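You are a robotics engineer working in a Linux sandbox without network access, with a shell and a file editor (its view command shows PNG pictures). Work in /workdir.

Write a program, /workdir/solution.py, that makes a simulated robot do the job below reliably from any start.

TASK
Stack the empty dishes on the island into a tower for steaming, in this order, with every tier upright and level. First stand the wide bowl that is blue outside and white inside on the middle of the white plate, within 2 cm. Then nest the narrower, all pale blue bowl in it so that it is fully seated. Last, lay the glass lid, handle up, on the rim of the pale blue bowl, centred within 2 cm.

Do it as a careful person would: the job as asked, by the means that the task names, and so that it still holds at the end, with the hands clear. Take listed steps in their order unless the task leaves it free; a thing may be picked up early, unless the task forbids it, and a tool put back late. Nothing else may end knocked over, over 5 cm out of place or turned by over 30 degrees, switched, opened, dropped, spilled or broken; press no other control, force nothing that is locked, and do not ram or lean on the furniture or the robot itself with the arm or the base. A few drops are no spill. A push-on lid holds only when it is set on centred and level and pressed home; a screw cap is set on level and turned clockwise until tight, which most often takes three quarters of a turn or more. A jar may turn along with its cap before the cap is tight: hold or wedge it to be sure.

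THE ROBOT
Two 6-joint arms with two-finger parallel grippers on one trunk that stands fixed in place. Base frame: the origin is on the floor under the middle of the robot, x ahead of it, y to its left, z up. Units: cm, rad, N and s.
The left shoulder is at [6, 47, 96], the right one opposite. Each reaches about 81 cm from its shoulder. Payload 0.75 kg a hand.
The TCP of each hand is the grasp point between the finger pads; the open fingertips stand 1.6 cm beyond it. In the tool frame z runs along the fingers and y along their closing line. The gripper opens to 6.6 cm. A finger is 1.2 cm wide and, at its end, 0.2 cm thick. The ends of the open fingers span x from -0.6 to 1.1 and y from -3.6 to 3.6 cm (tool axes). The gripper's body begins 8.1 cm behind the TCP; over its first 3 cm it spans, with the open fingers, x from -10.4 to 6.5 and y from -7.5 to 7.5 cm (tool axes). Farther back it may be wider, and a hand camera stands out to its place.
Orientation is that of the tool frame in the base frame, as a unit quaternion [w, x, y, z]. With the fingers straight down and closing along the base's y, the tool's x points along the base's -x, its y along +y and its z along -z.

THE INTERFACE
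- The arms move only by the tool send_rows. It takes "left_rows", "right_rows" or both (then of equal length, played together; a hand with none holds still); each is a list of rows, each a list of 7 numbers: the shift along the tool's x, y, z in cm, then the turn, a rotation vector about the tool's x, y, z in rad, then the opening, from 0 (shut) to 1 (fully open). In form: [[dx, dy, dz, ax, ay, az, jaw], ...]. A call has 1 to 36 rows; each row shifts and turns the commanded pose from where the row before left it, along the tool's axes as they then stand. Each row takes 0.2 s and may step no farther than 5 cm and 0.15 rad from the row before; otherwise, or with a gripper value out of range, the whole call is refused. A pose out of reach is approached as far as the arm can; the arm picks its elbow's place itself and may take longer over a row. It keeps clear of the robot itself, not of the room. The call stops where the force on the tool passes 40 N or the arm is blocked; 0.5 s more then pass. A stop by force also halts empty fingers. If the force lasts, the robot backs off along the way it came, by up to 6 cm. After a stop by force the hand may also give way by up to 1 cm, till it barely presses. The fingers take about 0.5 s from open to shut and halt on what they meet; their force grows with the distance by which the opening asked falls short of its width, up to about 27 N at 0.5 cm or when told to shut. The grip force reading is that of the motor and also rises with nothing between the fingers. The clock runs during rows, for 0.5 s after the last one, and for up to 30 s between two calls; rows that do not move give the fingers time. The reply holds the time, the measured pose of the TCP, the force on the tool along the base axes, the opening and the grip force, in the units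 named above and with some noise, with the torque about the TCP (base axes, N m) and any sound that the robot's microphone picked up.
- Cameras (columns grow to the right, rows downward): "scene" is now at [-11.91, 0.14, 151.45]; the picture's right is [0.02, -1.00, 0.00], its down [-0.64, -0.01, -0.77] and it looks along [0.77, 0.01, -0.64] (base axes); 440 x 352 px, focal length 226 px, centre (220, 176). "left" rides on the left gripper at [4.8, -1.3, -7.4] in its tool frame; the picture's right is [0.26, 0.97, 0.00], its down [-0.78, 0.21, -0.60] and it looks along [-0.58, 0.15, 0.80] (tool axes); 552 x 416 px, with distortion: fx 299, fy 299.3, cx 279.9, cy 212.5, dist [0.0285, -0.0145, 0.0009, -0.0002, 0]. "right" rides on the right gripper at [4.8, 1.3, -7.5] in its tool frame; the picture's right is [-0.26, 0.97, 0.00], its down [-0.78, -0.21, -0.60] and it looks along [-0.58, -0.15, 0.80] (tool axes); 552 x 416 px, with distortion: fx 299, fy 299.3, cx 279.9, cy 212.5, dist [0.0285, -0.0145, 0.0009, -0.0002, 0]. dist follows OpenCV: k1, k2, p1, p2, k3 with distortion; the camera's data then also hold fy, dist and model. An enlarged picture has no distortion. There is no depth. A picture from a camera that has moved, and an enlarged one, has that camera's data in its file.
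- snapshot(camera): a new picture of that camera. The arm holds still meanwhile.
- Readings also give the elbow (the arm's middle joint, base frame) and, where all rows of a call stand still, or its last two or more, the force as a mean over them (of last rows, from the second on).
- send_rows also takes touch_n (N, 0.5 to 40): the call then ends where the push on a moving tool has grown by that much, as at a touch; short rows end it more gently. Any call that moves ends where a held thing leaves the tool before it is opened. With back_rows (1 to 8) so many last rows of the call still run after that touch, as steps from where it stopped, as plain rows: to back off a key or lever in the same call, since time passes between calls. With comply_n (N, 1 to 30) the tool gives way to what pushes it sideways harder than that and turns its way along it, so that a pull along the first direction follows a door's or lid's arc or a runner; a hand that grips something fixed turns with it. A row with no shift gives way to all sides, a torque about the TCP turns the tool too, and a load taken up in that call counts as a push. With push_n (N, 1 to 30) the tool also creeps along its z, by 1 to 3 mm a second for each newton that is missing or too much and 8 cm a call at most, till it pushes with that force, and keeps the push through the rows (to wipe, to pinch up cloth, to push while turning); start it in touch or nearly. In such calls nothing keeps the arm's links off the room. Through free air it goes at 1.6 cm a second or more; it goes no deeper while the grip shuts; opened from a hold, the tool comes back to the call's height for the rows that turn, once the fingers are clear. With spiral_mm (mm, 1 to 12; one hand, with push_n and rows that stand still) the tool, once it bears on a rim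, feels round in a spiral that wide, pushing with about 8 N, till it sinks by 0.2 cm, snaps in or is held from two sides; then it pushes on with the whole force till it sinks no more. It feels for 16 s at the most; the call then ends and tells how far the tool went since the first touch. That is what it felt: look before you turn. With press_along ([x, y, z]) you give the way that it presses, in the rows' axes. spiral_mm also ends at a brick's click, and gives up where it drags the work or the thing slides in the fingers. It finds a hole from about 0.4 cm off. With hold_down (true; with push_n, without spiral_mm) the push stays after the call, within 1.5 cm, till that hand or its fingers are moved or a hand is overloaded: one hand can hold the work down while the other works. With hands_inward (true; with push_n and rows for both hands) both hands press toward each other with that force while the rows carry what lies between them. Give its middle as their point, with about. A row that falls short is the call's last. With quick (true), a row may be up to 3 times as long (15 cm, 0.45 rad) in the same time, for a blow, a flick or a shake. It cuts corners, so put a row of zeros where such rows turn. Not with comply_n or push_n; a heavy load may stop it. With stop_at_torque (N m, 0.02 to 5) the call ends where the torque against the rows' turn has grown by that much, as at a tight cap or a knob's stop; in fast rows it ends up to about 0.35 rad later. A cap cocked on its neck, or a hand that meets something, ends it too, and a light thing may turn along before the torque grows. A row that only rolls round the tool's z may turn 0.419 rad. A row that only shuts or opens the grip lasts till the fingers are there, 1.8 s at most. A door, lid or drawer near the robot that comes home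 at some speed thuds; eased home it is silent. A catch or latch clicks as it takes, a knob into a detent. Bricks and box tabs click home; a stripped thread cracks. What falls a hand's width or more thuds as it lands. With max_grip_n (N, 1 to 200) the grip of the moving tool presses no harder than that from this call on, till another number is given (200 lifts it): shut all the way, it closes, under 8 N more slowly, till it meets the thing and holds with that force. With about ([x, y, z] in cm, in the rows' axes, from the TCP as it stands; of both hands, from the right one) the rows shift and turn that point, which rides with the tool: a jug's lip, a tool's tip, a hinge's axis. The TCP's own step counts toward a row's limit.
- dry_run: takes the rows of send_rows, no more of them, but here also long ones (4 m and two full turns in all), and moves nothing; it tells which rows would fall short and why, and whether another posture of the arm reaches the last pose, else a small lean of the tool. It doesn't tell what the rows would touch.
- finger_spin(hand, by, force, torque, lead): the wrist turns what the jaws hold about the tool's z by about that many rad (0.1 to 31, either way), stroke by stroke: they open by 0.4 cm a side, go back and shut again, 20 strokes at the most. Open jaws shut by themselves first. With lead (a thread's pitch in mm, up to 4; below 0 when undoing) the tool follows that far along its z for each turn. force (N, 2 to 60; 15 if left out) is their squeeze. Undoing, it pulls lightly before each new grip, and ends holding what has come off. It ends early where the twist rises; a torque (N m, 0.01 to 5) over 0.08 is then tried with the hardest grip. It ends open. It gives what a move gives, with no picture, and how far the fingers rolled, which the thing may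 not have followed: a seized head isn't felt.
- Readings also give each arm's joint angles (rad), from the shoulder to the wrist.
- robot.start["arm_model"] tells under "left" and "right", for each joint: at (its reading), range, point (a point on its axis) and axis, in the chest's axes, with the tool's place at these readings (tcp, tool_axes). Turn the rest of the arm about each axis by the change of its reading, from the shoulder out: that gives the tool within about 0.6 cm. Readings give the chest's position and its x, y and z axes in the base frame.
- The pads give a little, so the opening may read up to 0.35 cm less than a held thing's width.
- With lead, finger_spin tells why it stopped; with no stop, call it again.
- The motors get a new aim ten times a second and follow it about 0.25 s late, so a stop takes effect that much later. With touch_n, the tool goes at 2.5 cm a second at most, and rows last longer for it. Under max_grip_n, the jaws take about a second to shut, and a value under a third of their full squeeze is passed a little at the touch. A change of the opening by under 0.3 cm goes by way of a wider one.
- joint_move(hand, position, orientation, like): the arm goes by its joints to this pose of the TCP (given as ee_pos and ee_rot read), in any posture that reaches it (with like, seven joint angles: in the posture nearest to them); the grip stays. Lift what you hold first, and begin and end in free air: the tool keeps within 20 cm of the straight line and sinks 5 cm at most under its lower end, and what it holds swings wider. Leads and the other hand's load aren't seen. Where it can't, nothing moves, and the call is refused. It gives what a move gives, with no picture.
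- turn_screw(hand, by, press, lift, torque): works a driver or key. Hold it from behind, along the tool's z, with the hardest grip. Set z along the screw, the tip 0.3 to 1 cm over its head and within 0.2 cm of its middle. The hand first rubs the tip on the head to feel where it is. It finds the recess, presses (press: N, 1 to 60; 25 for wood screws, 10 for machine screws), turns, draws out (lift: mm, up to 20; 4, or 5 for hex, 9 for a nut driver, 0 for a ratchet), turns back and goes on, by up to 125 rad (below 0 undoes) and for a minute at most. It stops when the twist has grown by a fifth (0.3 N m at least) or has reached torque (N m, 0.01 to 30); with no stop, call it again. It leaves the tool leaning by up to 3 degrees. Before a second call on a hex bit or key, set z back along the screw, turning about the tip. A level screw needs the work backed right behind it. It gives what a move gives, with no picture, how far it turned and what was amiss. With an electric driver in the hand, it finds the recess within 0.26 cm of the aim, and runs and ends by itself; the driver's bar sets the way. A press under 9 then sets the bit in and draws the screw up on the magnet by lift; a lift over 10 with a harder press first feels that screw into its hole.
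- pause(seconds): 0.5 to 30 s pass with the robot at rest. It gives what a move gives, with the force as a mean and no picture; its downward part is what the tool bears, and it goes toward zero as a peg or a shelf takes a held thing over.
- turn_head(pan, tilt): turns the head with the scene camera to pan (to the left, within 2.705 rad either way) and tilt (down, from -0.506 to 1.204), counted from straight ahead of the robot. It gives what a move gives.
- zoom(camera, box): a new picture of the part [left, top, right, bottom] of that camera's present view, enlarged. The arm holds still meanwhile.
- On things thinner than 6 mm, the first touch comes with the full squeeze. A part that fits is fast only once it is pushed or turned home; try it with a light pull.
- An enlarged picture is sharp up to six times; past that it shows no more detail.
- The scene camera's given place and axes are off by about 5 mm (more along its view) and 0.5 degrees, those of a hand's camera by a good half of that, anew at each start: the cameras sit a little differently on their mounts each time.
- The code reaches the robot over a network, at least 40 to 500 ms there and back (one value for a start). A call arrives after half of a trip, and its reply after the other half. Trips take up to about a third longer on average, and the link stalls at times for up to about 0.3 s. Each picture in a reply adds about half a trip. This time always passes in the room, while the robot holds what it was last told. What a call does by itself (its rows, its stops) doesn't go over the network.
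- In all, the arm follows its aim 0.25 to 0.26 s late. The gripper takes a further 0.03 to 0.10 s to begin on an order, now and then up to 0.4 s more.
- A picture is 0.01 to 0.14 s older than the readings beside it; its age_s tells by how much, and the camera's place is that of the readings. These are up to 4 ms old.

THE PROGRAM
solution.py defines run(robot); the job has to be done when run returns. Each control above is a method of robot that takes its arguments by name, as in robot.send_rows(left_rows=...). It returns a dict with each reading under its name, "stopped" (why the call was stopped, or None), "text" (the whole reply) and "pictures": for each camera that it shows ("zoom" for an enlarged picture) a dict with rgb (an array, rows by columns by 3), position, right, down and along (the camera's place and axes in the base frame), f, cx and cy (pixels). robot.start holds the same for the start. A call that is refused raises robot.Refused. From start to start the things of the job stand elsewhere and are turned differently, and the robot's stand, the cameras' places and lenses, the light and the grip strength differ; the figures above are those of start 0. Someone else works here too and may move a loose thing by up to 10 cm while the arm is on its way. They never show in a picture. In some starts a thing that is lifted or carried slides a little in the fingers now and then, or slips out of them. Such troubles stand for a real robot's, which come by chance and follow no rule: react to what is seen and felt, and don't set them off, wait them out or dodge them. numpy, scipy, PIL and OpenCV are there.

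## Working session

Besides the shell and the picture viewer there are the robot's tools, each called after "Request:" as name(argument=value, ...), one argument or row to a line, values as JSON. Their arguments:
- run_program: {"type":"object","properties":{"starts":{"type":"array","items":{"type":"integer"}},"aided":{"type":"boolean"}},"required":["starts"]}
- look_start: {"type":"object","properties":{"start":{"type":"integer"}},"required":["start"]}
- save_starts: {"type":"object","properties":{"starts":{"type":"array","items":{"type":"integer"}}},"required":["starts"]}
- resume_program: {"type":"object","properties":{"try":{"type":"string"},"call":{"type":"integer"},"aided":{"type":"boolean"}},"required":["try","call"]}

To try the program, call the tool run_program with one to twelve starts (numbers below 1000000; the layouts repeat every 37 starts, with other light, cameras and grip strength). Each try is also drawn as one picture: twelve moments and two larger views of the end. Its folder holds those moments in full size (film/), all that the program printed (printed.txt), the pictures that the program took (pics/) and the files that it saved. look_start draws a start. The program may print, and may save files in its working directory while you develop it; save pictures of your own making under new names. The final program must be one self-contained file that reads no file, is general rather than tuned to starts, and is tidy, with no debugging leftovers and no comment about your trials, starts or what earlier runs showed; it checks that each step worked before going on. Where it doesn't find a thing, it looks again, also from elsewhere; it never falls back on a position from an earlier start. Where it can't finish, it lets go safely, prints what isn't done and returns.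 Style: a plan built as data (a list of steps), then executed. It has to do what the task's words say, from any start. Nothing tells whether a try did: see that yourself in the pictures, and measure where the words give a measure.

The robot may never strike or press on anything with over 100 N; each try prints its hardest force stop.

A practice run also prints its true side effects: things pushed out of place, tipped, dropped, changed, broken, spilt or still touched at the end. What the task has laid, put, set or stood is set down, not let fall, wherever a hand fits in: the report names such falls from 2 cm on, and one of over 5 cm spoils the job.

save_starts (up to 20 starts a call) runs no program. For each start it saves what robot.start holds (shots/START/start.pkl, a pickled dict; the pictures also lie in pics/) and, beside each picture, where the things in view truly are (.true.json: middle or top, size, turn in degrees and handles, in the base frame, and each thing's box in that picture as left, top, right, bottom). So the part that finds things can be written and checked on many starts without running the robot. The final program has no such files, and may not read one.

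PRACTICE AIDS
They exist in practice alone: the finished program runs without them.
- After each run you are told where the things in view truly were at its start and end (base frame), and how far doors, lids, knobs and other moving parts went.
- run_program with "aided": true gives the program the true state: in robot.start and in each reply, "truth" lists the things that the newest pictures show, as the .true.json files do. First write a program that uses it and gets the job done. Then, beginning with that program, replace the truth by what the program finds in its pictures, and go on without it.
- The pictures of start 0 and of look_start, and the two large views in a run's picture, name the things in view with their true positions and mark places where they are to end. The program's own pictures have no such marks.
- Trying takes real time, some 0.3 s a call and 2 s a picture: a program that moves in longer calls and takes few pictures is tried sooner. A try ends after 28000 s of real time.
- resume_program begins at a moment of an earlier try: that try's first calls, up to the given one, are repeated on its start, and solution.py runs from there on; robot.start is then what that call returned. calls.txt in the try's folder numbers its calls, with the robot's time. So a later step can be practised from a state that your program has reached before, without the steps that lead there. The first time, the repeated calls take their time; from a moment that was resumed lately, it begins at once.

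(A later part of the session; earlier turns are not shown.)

Request:
run_program(
  starts=[314,315,316,317,318,319,320,321,322,323,324,325],
  aided=true,
)

```text
start 314: the program ran to its end; ended at 238 s after 168 calls; force stops 0; side effects: none; picture: runs/044_start314/film.png
truly, at the start (base frame, cm): cereal bowl middle [35.6, -17.8, 94.8], turned -22.0 degrees; side plate middle [50.0, 5.8, 92.4], turned -90.0 degrees; pale blue serving bowl middle [43.0, 25.8, 95.6], turned -90.0 degrees; spare bowl top [35.6, -17.8, 92.2], turned -22.0 degrees; saucepan lid middle [65.3, -15.9, 94.3], turned 83.0 degrees; vent key middle [33.1, -35.2, 92.0], slid to -0.0 (shut 0.0, open 0.2); skillet middle [43.3, -62.4, 100.5], turned 100.0 degrees; near burner grate middle [46.8, -62.1, 94.1], turned -90.0 degrees
truly, at the end (base frame, cm): cereal bowl middle [50.6, 6.1, 95.4], turned -26.0 degrees; side plate middle [50.0, 5.8, 92.4], turned -90.0 degrees; pale blue serving bowl middle [50.6, 6.1, 97.0], turned -87.0 degrees; spare bowl top [50.6, 6.1, 92.8], turned -26.0 degrees; saucepan lid middle [50.5, 6.1, 104.1], turned 83.0 degrees; skillet middle [43.3, -62.4, 100.5], turned 100.0 degrees; near burner grate middle [46.8, -62.1, 94.1], turned -90.0 degrees
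truly, parts that move: vent key slides from 0 (shut) to 2 (open) mm: -0 at the start, -0 to -0 on the way, -0 at the end; island spoon drawer slides from 0 (shut) to 360 (open) mm: 0 at the start, 0 to 0 on the way, 0 at the end; downdraft vent slides from 0 (shut) to 200 (open) mm: -0 at the start, -0 to -0 on the way, -0 at the end; island utensil drawer slides from 0 (shut) to 360 (open) mm: 0 at the start, 0 to 0 on the way, 0 at the end

start 315: the program ran to its end; ended at 226 s after 191 calls; force stops 0; side effects: none; picture: runs/044_start315/film.png
truly, at the start (base frame, cm): cereal bowl middle [38.9, -26.7, 94.8], turned 91.0 degrees; side plate middle [54.6, -2.0, 92.4], turned -169.0 degrees; pale blue serving bowl middle [43.0, 17.1, 95.6], turned -90.0 degrees; spare bowl top [38.9, -26.7, 92.2], turned 91.0 degrees; saucepan lid middle [62.9, -27.3, 94.3], turned -20.0 degrees; vent key middle [33.1, -45.2, 92.0], slid to -0.0 (shut 0.0, open 0.2)
truly, at the end (base frame, cm): cereal bowl middle [54.7, -1.9, 95.4], turned 80.0 degrees; side plate middle [54.6, -2.0, 92.4], turned -169.0 degrees; pale blue serving bowl middle [54.8, -1.8, 97.0], turned -64.0 degrees; saucepan lid middle [54.4, -1.6, 104.1], turned -25.0 degrees; near burner grate middle [46.8, -72.1, 94.1], turned -90.0 degrees; skillet middle [43.3, -72.4, 100.5], turned 100.0 degrees
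truly, parts that move: vent key slides from 0 (shut) to 2 (open) mm: -0 at the start, -0 to -0 on the way, -0 at the end; island spoon drawer slides from 0 (shut) to 360 (open) mm: 0 at the start, 0 to 0 on the way, 0 at the end; downdraft vent slides from 0 (shut) to 200 (open) mm: -0 at the start, -0 to -0 on the way, -0 at the end; island utensil drawer slides from 0 (shut) to 360 (open) mm: 0 at the start, 0 to 0 on the way, 0 at the end

start 316: the program ran to its end; ended at 184 s after 166 calls; force stops 0; side effects: none; picture: runs/044_start316/film.png
truly, at the start (base frame, cm): cereal bowl middle [31.0, -32.5, 94.8], turned -172.0 degrees; side plate middle [51.3, -7.4, 92.4], turned 3.0 degrees; pale blue serving bowl middle [43.0, 11.6, 95.6], turned -90.0 degrees; spare bowl top [31.0, -32.5, 92.2], turned -172.0 degrees; saucepan lid middle [67.6, -31.4, 94.3], turned -105.0 degrees; vent key middle [33.1, -45.2, 92.0], slid to -0.0 (shut 0.0, open 0.2)
truly, at the end (base frame, cm): cereal bowl middle [51.5, -6.9, 95.4], turned 145.0 degrees; side plate middle [51.3, -7.4, 92.4], turned 3.0 degrees; pale blue serving bowl middle [51.6, -6.9, 97.0], turned -60.0 degrees; saucepan lid middle [51.5, -6.6, 104.1], turned -85.0 degrees; near burner grate middle [46.8, -72.1, 94.1], turned -90.0 degrees; skillet middle [43.3, -72.4, 100.5], turned 100.0 degrees
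truly, parts that move: vent key slides from 0 (shut) to 2 (open) mm: -0 at the start, -0 to -0 on the way, -0 at the end; island spoon drawer slides from 0 (shut) to 360 (open) mm: 0 at the start, 0 to 0 on the way, 0 at the end; downdraft vent slides from 0 (shut) to 200 (open) mm: -0 at the start, -0 to -0 on the way, -0 at the end; island utensil drawer slides from 0 (shut) to 360 (open) mm: 0 at the start, 0 to 0 on the way, 0 at the end; near left burner knob turns from 0 (shut) to 250 (open) degrees: 0 at the start, 0 to 0 on the way, 0 at the end

start 317: the program ran to its end; ended at 283 s after 262 calls; force stops 0; side effects: none; picture: runs/044_start317/film.png
truly, at the start (base frame, cm): cereal bowl middle [48.1, -15.9, 94.8], turned 165.0 degrees; side plate middle [65.8, 8.8, 92.4], turned 86.0 degrees; pale blue serving bowl middle [53.0, 27.2, 95.6], turned -90.0 degrees; spare bowl top [48.1, -15.9, 92.2], turned 165.0 degrees; saucepan lid middle [69.0, -16.7, 94.3], turned 83.0 degrees
truly, at the end (base frame, cm): cereal bowl middle [67.0, 8.1, 95.4], turned -130.0 degrees; side plate middle [65.8, 8.8, 92.4], turned 86.0 degrees; pale blue serving bowl middle [67.1, 8.1, 97.0], turned -61.0 degrees; spare bowl top [67.0, 8.1, 92.8], turned -130.0 degrees; saucepan lid middle [67.8, 8.0, 104.1], turned -156.0 degrees; skillet middle [53.3, -62.4, 100.5], turned 100.0 degrees; near burner grate middle [56.8, -62.1, 94.1], turned -90.0 degrees
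truly, parts that move: vent key slides from 0 (shut) to 2 (open) mm: -0 at the start, -0 to -0 on the way, -0 at the end; island spoon drawer slides from 0 (shut) to 360 (open) mm: 0 at the start, 0 to 0 on the way, 0 at the end; downdraft vent slides from 0 (shut) to 200 (open) mm: -0 at the start, -0 to -0 on the way, -0 at the end; island utensil drawer slides from 0 (shut) to 360 (open) mm: 0 at the start, 0 to 0 on the way, 0 at the end

start 318: the program ran to its end; ended at 162 s after 140 calls; force stops 0; side effects: none; picture: runs/044_start318/film.png
truly, at the start (base frame, cm): cereal bowl middle [35.5, -37.0, 94.8], turned 174.0 degrees; side plate middle [50.0, -9.6, 92.4], turned -90.0 degrees; pale blue serving bowl middle [43.0, 10.4, 95.6], turned -90.0 degrees; spare bowl top [35.5, -37.0, 92.2], turned 174.0 degrees; saucepan lid middle [61.5, -35.4, 94.3], turned 72.0 degrees; vent key middle [33.1, -55.2, 92.0], slid to -0.0 (shut 0.0, open 0.2); island spoon drawer middle [45.3, -24.0, 75.5], slid to 0.0 (shut 0.0, open 36.0)
truly, at the end (base frame, cm): cereal bowl middle [50.3, -8.9, 95.4], turned 176.0 degrees; side plate middle [50.0, -9.6, 92.4], turned -90.0 degrees; pale blue serving bowl middle [50.4, -8.9, 97.0], turned -70.0 degrees; saucepan lid middle [51.0, -9.1, 104.1], turned 71.0 degrees; near burner grate middle [46.8, -82.1, 94.1], turned -90.0 degrees; skillet middle [43.3, -82.4, 100.5], turned 100.0 degrees
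truly, parts that move: vent key slides from 0 (shut) to 2 (open) mm: -0 at the start, -0 to -0 on the way, -0 at the end; island spoon drawer slides from 0 (shut) to 360 (open) mm: 0 at the start, 0 to 0 on the way, 0 at the end; downdraft vent slides from 0 (shut) to 200 (open) mm: -0 at the start, -0 to -0 on the way, -0 at the end; island utensil drawer slides from 0 (shut) to 360 (open) mm: 0 at the start, 0 to 0 on the way, 0 at the end

start 319: the program ran to its end; ended at 176 s after 168 calls; force stops 0; side effects: none; picture: runs/044_start319/film.png
truly, at the start (base frame, cm): cereal bowl middle [39.1, -3.5, 94.8], turned 172.0 degrees; side plate middle [63.5, 18.5, 92.4], turned 92.0 degrees; pale blue serving bowl middle [43.0, 37.7, 95.6], turned -90.0 degrees; spare bowl top [39.1, -3.5, 92.2], turned 172.0 degrees; saucepan lid middle [59.0, -2.3, 94.3], turned -90.0 degrees; skillet middle [43.3, -42.4, 100.5], turned 100.0 degrees; near burner grate middle [46.8, -42.1, 94.1], turned -90.0 degrees; island spoon drawer middle [45.4, 16.0, 75.5], slid to 0.0 (shut 0.0, open 36.0)
truly, at the end (base frame, cm): cereal bowl middle [64.2, 18.1, 95.4], turned -133.0 degrees; side plate middle [63.5, 18.5, 92.4], turned 92.0 degrees; pale blue serving bowl middle [64.1, 18.0, 97.0], turned -92.0 degrees; spare bowl top [64.2, 18.1, 92.8], turned -133.0 degrees; saucepan lid middle [64.1, 17.9, 104.1], turned -109.0 degrees; skillet middle [43.3, -42.4, 100.5], turned 100.0 degrees; near burner grate middle [46.8, -42.1, 94.1], turned -90.0 degrees
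truly, parts that move: island spoon drawer slides from 0 (shut) to 360 (open) mm: 0 at the start, 0 to 0 on the way, 0 at the end; vent key slides from 0 (shut) to 2 (open) mm: -0 at the start, -0 to -0 on the way, -0 at the end; downdraft vent slides from 0 (shut) to 200 (open) mm: -0 at the start, -0 to -0 on the way, -0 at the end; island utensil drawer slides from 0 (shut) to 360 (open) mm: 0 at the start, 0 to 0 on the way, 0 at the end

start 320: the program ran to its end; ended at 322 s after 224 calls; force stops 0; side effects: none; picture: runs/044_start320/film.png
truly, at the start (base frame, cm): cereal bowl middle [39.0, 0.8, 94.8], turned -90.0 degrees; side plate middle [64.6, 19.4, 92.4], turned 133.0 degrees; pale blue serving bowl middle [43.0, 38.8, 95.6], turned -90.0 degrees; spare bowl top [39.0, 0.8, 92.2], turned -90.0 degrees; saucepan lid middle [61.2, -11.0, 94.3], turned 34.0 degrees; skillet middle [43.3, -52.4, 100.5], turned 100.0 degrees; near burner grate middle [46.8, -52.1, 94.1], turned -90.0 degrees; vent key middle [33.1, -25.2, 92.0], slid to -0.0 (shut 0.0, open 0.2)
truly, at the end (base frame, cm): cereal bowl middle [65.3, 19.3, 95.4], turned -50.0 degrees; side plate middle [64.6, 19.4, 92.4], turned 133.0 degrees; pale blue serving bowl middle [65.3, 19.2, 97.0], turned -69.0 degrees; spare bowl top [65.3, 19.3, 92.8], turned -50.0 degrees; saucepan lid middle [65.4, 19.1, 104.1], turned 114.0 degrees; skillet middle [43.3, -52.4, 100.5], turned 100.0 degrees; near burner grate middle [46.8, -52.1, 94.1], turned -90.0 degrees
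truly, parts that move: vent key slides from 0 (shut) to 2 (open) mm: -0 at the start, -0 to -0 on the way, -0 at the end; island utensil drawer slides from 0 (shut) to 360 (open) mm: 0 at the start, 0 to 0 on the way, 0 at the end; island spoon drawer slides from 0 (shut) to 360 (open) mm: 0 at the start, 0 to 0 on the way, 0 at the end; downdraft vent slides from 0 (shut) to 200 (open) mm: -0 at the start, -0 to -0 on the way, -0 at the end

start 321: the program ran to its end; ended at 204 s after 166 calls; force stops 0; side effects: none; picture: runs/044_start321/film.png
truly, at the start (base frame, cm): cereal bowl middle [37.5, -22.5, 94.8], turned -175.0 degrees; side plate middle [50.0, -2.9, 92.4], turned -90.0 degrees; pale blue serving bowl middle [43.0, 17.1, 95.6], turned -90.0 degrees; spare bowl top [37.5, -22.5, 92.2], turned -175.0 degrees; saucepan lid middle [62.2, -32.5, 94.3], turned 172.0 degrees; vent key middle [33.1, -45.2, 92.0], slid to -0.0 (shut 0.0, open 0.2)
truly, at the end (base frame, cm): cereal bowl middle [50.0, -2.7, 95.4], turned 180.0 degrees; side plate middle [50.0, -2.9, 92.4], turned -90.0 degrees; pale blue serving bowl middle [50.1, -2.6, 97.0], turned -88.0 degrees; saucepan lid middle [49.6, -2.5, 104.1], turned -178.0 degrees; near burner grate middle [46.8, -72.1, 94.1], turned -90.0 degrees; skillet middle [43.3, -72.4, 100.5], turned 100.0 degrees
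truly, parts that move: vent key slides from 0 (shut) to 2 (open) mm: -0 at the start, -0 to -0 on the way, -0 at the end; island spoon drawer slides from 0 (shut) to 360 (open) mm: 0 at the start, 0 to 0 on the way, 0 at the end; downdraft vent slides from 0 (shut) to 200 (open) mm: -0 at the start, -0 to -0 on the way, -0 at the end; island utensil drawer slides from 0 (shut) to 360 (open) mm: 0 at the start, 0 to 0 on the way, 0 at the end

start 322: the program ran to its end; ended at 438 s after 280 calls; force stops 0; side effects: none; picture: runs/044_start322/film.png
truly, at the start (base frame, cm): cereal bowl middle [52.5, -18.2, 94.8], turned 65.0 degrees; side plate middle [65.0, 2.9, 92.4], turned -90.0 degrees; pale blue serving bowl middle [58.0, 22.9, 95.6], turned -90.0 degrees; spare bowl top [52.5, -18.2, 92.2], turned 65.0 degrees; saucepan lid middle [74.0, -17.1, 94.3], turned -90.0 degrees; vent key middle [48.1, -30.2, 92.0], slid to -0.0 (shut 0.0, open 0.2)
truly, at the end (base frame, cm): cereal bowl middle [65.8, 2.6, 95.4], turned 147.0 degrees; side plate middle [65.0, 2.9, 92.4], turned -90.0 degrees; pale blue serving bowl middle [65.8, 2.8, 97.0], turned -65.0 degrees; spare bowl top [65.8, 2.6, 92.8], turned 147.0 degrees; saucepan lid middle [66.2, 2.7, 104.1], turned -10.0 degrees; skillet middle [58.3, -57.4, 100.5], turned 100.0 degrees; near burner grate middle [61.8, -57.1, 94.1], turned -90.0 degrees
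truly, parts that move: vent key slides from 0 (shut) to 2 (open) mm: -0 at the start, -0 to -0 on the way, -0 at the end; downdraft vent slides from 0 (shut) to 200 (open) mm: -0 at the start, -0 to -0 on the way, -0 at the end; island spoon drawer slides from 0 (shut) to 360 (open) mm: 0 at the start, 0 to 0 on the way, 0 at the end; island utensil drawer slides from 0 (shut) to 360 (open) mm: 0 at the start, 0 to 0 on the way, 0 at the end

start 323: the program ran to its end; ended at 232 s after 157 calls; force stops 0; side effects: none; picture: runs/044_start323/film.png
truly, at the start (base frame, cm): cereal bowl middle [41.2, -34.3, 94.8], turned 92.0 degrees; side plate middle [54.9, -11.2, 92.4], turned 171.0 degrees; pale blue serving bowl middle [43.0, 8.5, 95.6], turned -90.0 degrees; spare bowl top [41.2, -34.3, 92.2], turned 92.0 degrees; saucepan lid middle [64.1, -37.4, 94.3], turned 69.0 degrees; vent key middle [33.1, -55.2, 92.0], slid to -0.0 (shut 0.0, open 0.2); island spoon drawer middle [45.3, -24.0, 75.5], slid to 0.0 (shut 0.0, open 36.0)
truly, at the end (base frame, cm): cereal bowl middle [54.9, -11.2, 95.4], turned 99.0 degrees; side plate middle [54.9, -11.2, 92.4], turned 171.0 degrees; pale blue serving bowl middle [54.9, -11.1, 97.0], turned -111.0 degrees; saucepan lid middle [54.8, -11.0, 104.1], turned 69.0 degrees; near burner grate middle [46.8, -82.1, 94.1], turned -90.0 degrees; skillet middle [43.3, -82.4, 100.5], turned 100.0 degrees
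truly, parts that move: vent key slides from 0 (shut) to 2 (open) mm: -0 at the start, -0 to -0 on the way, -0 at the end; island spoon drawer slides from 0 (shut) to 360 (open) mm: 0 at the start, 0 to 0 on the way, 0 at the end; downdraft vent slides from 0 (shut) to 200 (open) mm: -0 at the start, -0 to -0 on the way, -0 at the end; island utensil drawer slides from 0 (shut) to 360 (open) mm: 0 at the start, 0 to 0 on the way, 0 at the end

start 324: the program ran to its end; ended at 189 s after 141 calls; force stops 0; side effects: none; picture: runs/044_start324/film.png
truly, at the start (base frame, cm): cereal bowl middle [35.1, -34.3, 94.8], turned 101.0 degrees; side plate middle [46.6, -5.0, 92.4], turned -90.0 degrees; pale blue serving bowl middle [39.6, 15.0, 95.6], turned -90.0 degrees; spare bowl top [35.1, -34.3, 92.2], turned 101.0 degrees; saucepan lid middle [59.2, -31.9, 94.3], turned 15.0 degrees; vent key middle [33.1, -55.2, 92.0], slid to -0.0 (shut 0.0, open 0.2)
truly, at the end (base frame, cm): cereal bowl middle [46.5, -4.5, 95.4], turned 99.0 degrees; side plate middle [46.6, -5.0, 92.4], turned -90.0 degrees; pale blue serving bowl middle [46.5, -4.4, 97.0], turned -68.0 degrees; saucepan lid middle [46.1, -4.5, 104.1], turned 25.0 degrees; near burner grate middle [46.8, -82.1, 94.1], turned -90.0 degrees; skillet middle [43.3, -82.4, 100.5], turned 100.0 degrees; wooden spoon middle [68.6, 52.0, 92.2], turned -5.0 degrees; napkin middle [66.1, 69.0, 91.6], its own corners [[55.3, 78.4, 91.5], [55.3, 77.7, 91.6], [56.0, 78.0, 91.7], [56.4, 78.3, 91.8]], 26% lying open
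truly, parts that move: vent key slides from 0 (shut) to 2 (open) mm: -0 at the start, -0 to -0 on the way, -0 at the end; island spoon drawer slides from 0 (shut) to 360 (open) mm: 0 at the start, 0 to 0 on the way, 0 at the end; downdraft vent slides from 0 (shut) to 200 (open) mm: -0 at the start, -0 to -0 on the way, -0 at the end; island utensil drawer slides from 0 (shut) to 360 (open) mm: 0 at the start, 0 to 0 on the way, 0 at the end

start 325: the program ran to its end; ended at 277 s after 231 calls; force stops 0; side effects: none; picture: runs/044_start325/film.png
truly, at the start (base frame, cm): cereal bowl middle [38.0, -14.2, 94.8], turned 14.0 degrees; side plate middle [56.5, 6.6, 92.4], turned 2.0 degrees; pale blue serving bowl middle [38.0, 25.0, 95.6], turned -90.0 degrees; spare bowl top [38.0, -14.2, 92.2], turned 14.0 degrees; saucepan lid middle [59.2, -20.8, 94.3], turned 78.0 degrees; vent key middle [33.1, -45.2, 92.0], slid to -0.0 (shut 0.0, open 0.2)
truly, at the end (base frame, cm): cereal bowl middle [56.9, 6.1, 95.4], turned 16.0 degrees; side plate middle [56.5, 6.6, 92.4], turned 2.0 degrees; pale blue serving bowl middle [57.0, 6.0, 97.0], turned -90.0 degrees; spare bowl top [56.9, 6.1, 92.8], turned 16.0 degrees; saucepan lid middle [57.0, 6.1, 104.1], turned 148.0 degrees; near burner grate middle [46.8, -72.1, 94.1], turned -90.0 degrees; skillet middle [43.3, -72.4, 100.5], turned 100.0 degrees; wooden spoon middle [67.0, 62.0, 92.2], turned -5.0 degrees
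truly, parts that move: vent key slides from 0 (shut) to 2 (open) mm: -0 at the start, -0 to -0 on the way, -0 at the end; island spoon drawer slides from 0 (shut) to 360 (open) mm: 0 at the start, 0 to 0 on the way, 0 at the end; island utensil drawer slides from 0 (shut) to 360 (open) mm: 0 at the start, 0 to 0 on the way, 0 at the end; downdraft vent slides from 0 (shut) to 200 (open) mm: -0 at the start, -0 to -0 on the way, -0 at the end
```

```bash
cd /workdir/dev; python3 q.py '044*'; grep -n 'cere' ../runs/044_start317/log.txt | cut -c1-250 | head -50
```

```text
== 044_start314 168 calls off [0.7, 0.0, 0.1] z [92.0, 92.85, 101.2] t0,0,0,0 grips 4 slides 0 {'try_hold_sauc': 1}
    119 glass lid: it slipped out of the fingers | side[50. 5.8 91.4]t0 cere[50.6 6.1 92. ]t0 pale[50.6 6.1 92.85]t0 sauc[ 65.1 -16.2 91.4]t0
== 044_start315 191 calls off [0.1, 0.1, 0.4] z [92.0, 92.85, 101.2] t0,0,0,0 grips 4 slides 0 
    29 moved:wide
    93 pale l lean-40 b1.81>0.78/L29>48 set [0.4, 0.0, 0.3] t6
== 044_start316 166 calls off [0.5, 0.1, 0.3] z [92.0, 92.85, 101.2] t0,0,0,0 grips 4 slides 0 
    29 moved:wide
== 044_start317 262 calls off [1.4, 0.1, 0.7] z [92.0, 92.85, 101.2] t0,0,0,0 grips 6 slides 1 
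    31 wide blue and white bowl: it has been moved | C0.92/227 side[65.8 8.8 91.4]t0 cere[ 52.6 -18.9 91.4]t0 pale[53. 27.2 91.45]t0 sauc[ 69. -16.7 91.4]t0
== 044_start318 140 calls off [0.8, 0.1, 0.6] z [92.0, 92.85, 101.2] t0,0,0,0 grips 3 slides 0 
== 044_start319 168 calls off [0.8, 0.1, 0.1] z [92.0, 92.85, 101.2] t0,0,0,0 grips 4 slides 0 
    29 moved:wide
== 044_start320 224 calls off [0.7, 0.1, 0.1] z [92.0, 92.85, 101.2] t0,0,0,0 grips 5 slides 0 
    79 moved:pale
== 044_start321 166 calls off [0.2, 0.1, 0.5] z [92.0, 92.85, 101.2] t0,0,0,0 grips 4 slides 0 {'try_hold_sauc': 1}
    117 glass lid: it slipped out of the fingers | side[50. -2.9 91.4]t0 cere[50. -2.7 92. ]t0 pale[50.1 -2.7 92.85]t0 sauc[ 62.2 -32.7 91.4]t0
== 044_start322 280 calls off [0.9, 0.2, 0.4] z [92.0, 92.85, 101.2] t0,0,0,0 grips 6 slides 0 {'try_hold_sauc': 2}
    117 pale l lean-55 b1.44>0.53/L39>52 set [0.5, 0.5, 0.4] t11
    226 OUT try_hold_sauc [ 4.6 -1.1 1.8] h -0.0 t 0 w 0.0 since 10.9s
    228 glass lid: it slipped out of the fingers | side[65. 2.9 91.4]t0 cere[65.8 2.6 92. ]t0 pale[65.8 2.8 92.85]t0 sauc[ 48.3 -10.8 91.4]t0
== 044_start323 157 calls off [0.0, 0.1, 0.1] z [92.0, 92.85, 101.2] t0,0,0,0 grips 3 slides 0 
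    65 moved:pale
== 044_start324 141 calls off [0.5, 0.1, 0.4] z [92.0, 92.85, 101.2] t0,0,0,0 grips 3 slides 0 
== 044_start325 231 calls off [0.6, 0.1, 0.1] z [92.0, 92.85, 101.2] t0,0,0,0 grips 5 slides 4 {'bring_cere': 1}
    47 wide blue and white bowl: it slipped out of the fingers | side[56.5 6.6 91.4]t0 cere[47.2 -4.6 91.6]t3 pale[38. 25. 91.45]t0 sauc[ 59.2 -20.8 91.4]t0
2:10 8s STOCK side[0.8 1.  0. ] t0/0 cere[0.9 0.7 0. ] t0/0 pale[ 0.3  0.8 -0. ] t0/0 sauc[1.  0.9 0. ] t0/0 | S0.98/130 C0.97/256 P0.87/289 L0.81/236
3:18 8s STOCK side[1.2 1.  0. ] t0/0 cere[1.2 0.6 0. ] t0/0 pale[ 0.7  1.  -0. ] t0/0 sauc[1.5 0.8 0. ] t0/0 | S0.95/130 C0.98/252 P0.92/287 L0.82/235 S0.99/129 C0.98/253 P0.88/289 L0.82/240
7:26 20s   align    cere right cost 0.3 lean 0 bend 0.91>0.85/L41>42 bias [-0.   0.   0.1 -2.2 -0.   0.3] | C0.96/247 C0.90/318
8:31 26s >> wide blue and white bowl: it has been moved | C0.92/227 side[65.8  8.8 91.4]t0 cere[ 52.6 -18.9  91.4]t0 pale[53.   27.2  91.45]t0 sauc[ 69.  -16.7  91.4]t0
9:37 34s   let_go   cere w 6.61 true-seat [  8.6 -10.9  -0. ] t0 est [ 5.33 -7.29 -0.  ] t0 | 
10:41 34s STOCK side[1.2 1.  0. ] t0/0 cere[1.2 0.7 0. ] t0/0 pale[ 0.7  1.  -0. ] t0/0 sauc[1.5 0.8 0. ] t0/0 | S0.99/129 C0.99/240 P0.90/291 L0.85/218
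12:47 45s   align    cere right cost 0.8 lean 5 bend 1.34>0.97/L37>42 bias [-0.  -0.1  0.1 -2.1  0.2  0.5] | C0.95/214 C0.86/292
13:57 56s   take     cere w 0.97 moved [0.4 0.8 0.1] t1 | C0.95/244 C0.95/204
14:57 56s   draw_in  cere w 0.97 true-seat [  9.  -14.1   0.1] t1 est [  9.94 -14.2    0.  ] t0 drawn 0.9 | 
15:60 59s   try_hold cere w 0.87 true-seat [  8.9 -14.1   2.9] t6 est [ 10.34 -13.55   2.73] t7 slid -0.0 | C0.97/203
16:61 60s   lift     cere w 0.87 true-seat [  9.  -13.9   5.7] t1 est [ 10.37 -13.33   5.68] t0 slid -0.0 sag 7 | 
17:64 65s   bring    cere w 0.87 true-seat [-1.  -1.   5.9] t1 est [ 0.18 -0.38  5.91] t1 | C0.95/245
18:71 73s   press    cere w 0.86 true-seat [-1.  -0.5  0.1] t2 est [-0.09  0.05  1.43] t0 | C0.95/245
19:72 73s   set_down cere w 0.86 true-seat [-1.  -0.5  0.1] t2 est [ 0.21  0.13 -0.  ] t1 | C0.93/246
20:80 84s   let_go   cere w 6.55 true-seat [-1.  -0.4 -0. ] t0 est [ 0.21  0.13 -0.  ] t1 | 
21:84 84s STOCK side[1.2 1.  0. ] t0/0 cere[1.  0.7 0. ] t0/0 pale[ 0.7  1.  -0. ] t0/0 sauc[1.5 0.8 0. ] t0/0 | S1.00/129 C0.98/263 P0.89/291 L0.87/283
22:88 90s   align    cere left cost 3.1 lean 45 bend 1.34>0.81/L41>49 bias [ 0.3 -0.1 -0.1  1.9  0.5  0.7] | C0.97/264 C0.97/186
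23:98 102s   take     cere w 1.22 moved [0.2 0.3 0.2] t3 | C0.93/125 C0.77/185
24:98 102s   draw_in  cere w 1.22 true-seat [-22.6 -12.9  -0.4] t3 est [-23.07 -13.52  -0.6 ] t0 drawn 0.4 | 
25:102 105s   try_hold cere w 1.14 true-seat [-22.9 -13.    0.7] t14 est [-23.15 -13.22   0.82] t14 slid -0.6 | C0.95/95 C0.91/94
26:105 109s   lift     cere w 1.14 true-seat [-22.5 -12.7   4.1] t1 est [-22.76 -12.93   4.07] t0 slid -0.4 sag 15 | C0.93/117
27:110 114s   bring    cere w 1.14 true-seat [-0.6  0.5  4. ] t1 est [-0.77  0.67  4.11] t1 | C0.95/82 S0.86/86 C0.95/75 S0.95/79
28:118 122s   press    cere w 1.14 true-seat [ 0.4 -0.4  0.1] t2 est [0.1  0.04 1.64] t0 | C0.89/84
29:119 122s   set_down cere w 1.14 true-seat [ 0.4 -0.4  0.1] t2 est [ 0.26 -0.21 -0.  ] t1 | C0.67/113
30:127 134s   let_go   cere w 6.59 true-seat [ 0.5 -0.4  0. ] t0 est [ 0.26 -0.21 -0.  ] t1 | 
31:131 134s STOCK side[1.2 1.  0. ] t0/0 cere[1.1 1.  0. ] t0/0 pale[ 0.7  1.  -0. ] t0/0 sauc[1.5 0.8 0. ] t0/0 | S0.89/89 C0.98/220 P0.91/291 L0.87/283
43:177 186s STOCK side[1.2 1.  0. ] t0/0 cere[1.2 1.  0. ] t0/0 pale[1. 1. 0.] t0/0 sauc[1.5 0.8 0. ] t0/0 | S0.92/89 C0.88/135 P0.97/221 L0.87/283
56:220 234s STOCK side[1.2 1.  0. ] t0/0 cere[1.2 1.  0. ] t0/0 pale[1. 1. 0.] t0/0 sauc[1.1 0.6 0. ] t0/0 | S0.94/90 C0.88/135 P0.96/221 L0.85/365
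67:262 282s STOCK side[1.1 0.9 0. ] t0/0 cere[1.2 1.  0. ] t0/0 pale[1.1 1.  0. ] t0/0 sauc[1.1 1.  0. ] t0/0 | S0.90/90 C0.98/102 P0.73/116 L0.86/291
69:262 282s END side[65.8  8.8 91.4]t0 cere[67.   8.1 92. ]t0 pale[67.1   8.1  92.85]t0 sauc[ 67.8   8.  101.2]t0
```

```bash
cd /workdir/dev; sed -n '31,44p' ../runs/044_start317/log.txt | cut -c1-250; echo; grep -A14 'align    pale' ../runs/044_start322/log.txt | cut -c1-250 | head -20
```

```text
131 134s STOCK side[1.2 1.  0. ] t0/0 cere[1.1 1.  0. ] t0/0 pale[ 0.7  1.  -0. ] t0/0 sauc[1.5 0.8 0. ] t0/0 | S0.89/89 C0.98/220 P0.91/291 L0.87/283
131 134s >> Done: stand the wide bowl on the plate |  
133 134s ASIDE [43.   4.  91.4] 4.956141796486563
137 142s   align    pale left cost 4.4 lean -55 bend 1.71>0.81/L33>49 bias [ 0.  -0.2 -0.   2.1  0.6  0.8] | P0.91/290 P0.87/267
147 154s   take     pale w 1.13 moved [-0.3  0.6  0.3] t8 | P0.89/291 P0.80/250
147 154s   draw_in  pale w 1.13 true-seat [-13.6  19.4  -1.1] t8 est [-13.71  18.88  -1.45] t0 drawn 0.7 | 
151 157s   try_hold pale w 0.52 true-seat [-12.6  18.8   1.5] t9 est [-13.31  18.75   1.73] t9 slid -0.1 | P0.77/272 P0.77/272
154 161s   lift     pale w 0.55 true-seat [-13.   19.2   8.8] t0 est [-13.27  19.33   8.76] t0 slid 0.1 sag 9 | P0.82/255
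156 165s   bring    pale w 0.56 true-seat [-2.9  1.5  8.6] t1 est [-3.37  1.48  8.93] t1 | P0.79/212 C0.98/169
164 175s   press    pale w 0.53 true-seat [0.2 0.1 0.1] t2 est [-0.25  0.15  1.82] t1 | P0.89/162
165 175s   set_down pale w 0.53 true-seat [0.2 0.1 0.1] t2 est [ 0.2  -0.13 -0.  ] t1 | P0.85/164
173 186s   let_go   pale w 6.55 true-seat [0.1 0.  0. ] t0 est [ 0.2  -0.13 -0.  ] t1 | 
177 186s STOCK side[1.2 1.  0. ] t0/0 cere[1.2 1.  0. ] t0/0 pale[1. 1. 0.] t0/0 sauc[1.5 0.8 0. ] t0/0 | S0.92/89 C0.88/135 P0.97/221 L0.87/283
177 186s >> Done: nest the pale bowl in the wide bowl |  

117 176s   align    pale left cost 8.3 lean -55 bend 1.44>0.53/L39>52 bias [-0.5 -0.2  0.2  1.3 -1.5  1.3] | P0.89/257 P0.87/254
127 192s   take     pale w 0.84 moved [-0.3  0.4  0.2] t6 | P0.86/259 P0.83/224
127 192s   draw_in  pale w 0.84 true-seat [-8.  20.7 -1.2] t6 est [-7.45 20.58 -1.45] t0 drawn 0.5 | 
129 194s   try_hold pale w 0.78 true-seat [-7.5 20.8  1.2] t8 est [-7.52 20.99  1.47] t7 slid -0.6 | P0.81/255
130 198s   lift     pale w 0.78 true-seat [-7.9 20.8  8.3] t1 est [-7.84 21.08  8.46] t0 slid -0.6 sag 8 | 
135 205s   bring    pale w 0.69 true-seat [-2.5  2.3  8.8] t9 est [-2.86  2.23  9.1 ] t9 | P0.89/209 C0.87/156 P0.89/200 C0.87/157
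142 217s   press    pale w 0.68 true-seat [0.4 0.6 0.4] t11 est [-0.65  0.62  1.32] t9 | P0.91/158
143 217s   set_down pale w 0.68 true-seat [0.5 0.5 0.4] t11 est [-0.1   0.54 -0.07] t10 | P0.88/169
151 231s   let_go   pale w 6.59 true-seat [0.  0.2 0. ] t0 est [-0.1   0.54 -0.07] t10 | 
155 231s STOCK side[0.4 0.3 0. ] t0/0 cere[0.3 0.3 0. ] t0/0 pale[0.2 0.2 0. ] t0/0 sauc[-0.   0.1  0. ] t0/0 | S0.88/81 C0.94/122 P0.94/204 L0.86/236
155 231s >> Done: nest the pale bowl in the wide bowl |  
157 231s ASIDE [ 50.  -12.   91.4] 15.34857425798624
161 243s   align    sauc right cost 6.9 lean -65 bend 0.65>1.55/L53>39 bias [ 0.5  0.2  0.1 -0.4 -1.2  0.1] | L0.80/208 L0.84/257
176 265s   take     sauc w 3.76 moved [-0.2  0.5  0. ] t0 | L0.78/181 L0.78/128
177 268s   draw_in  sauc w 3.77 true-seat [20.3 -5.8 -0. ] t0 est [20.3  -5.94 -0.1 ] t0 drawn 3.8 | 
```

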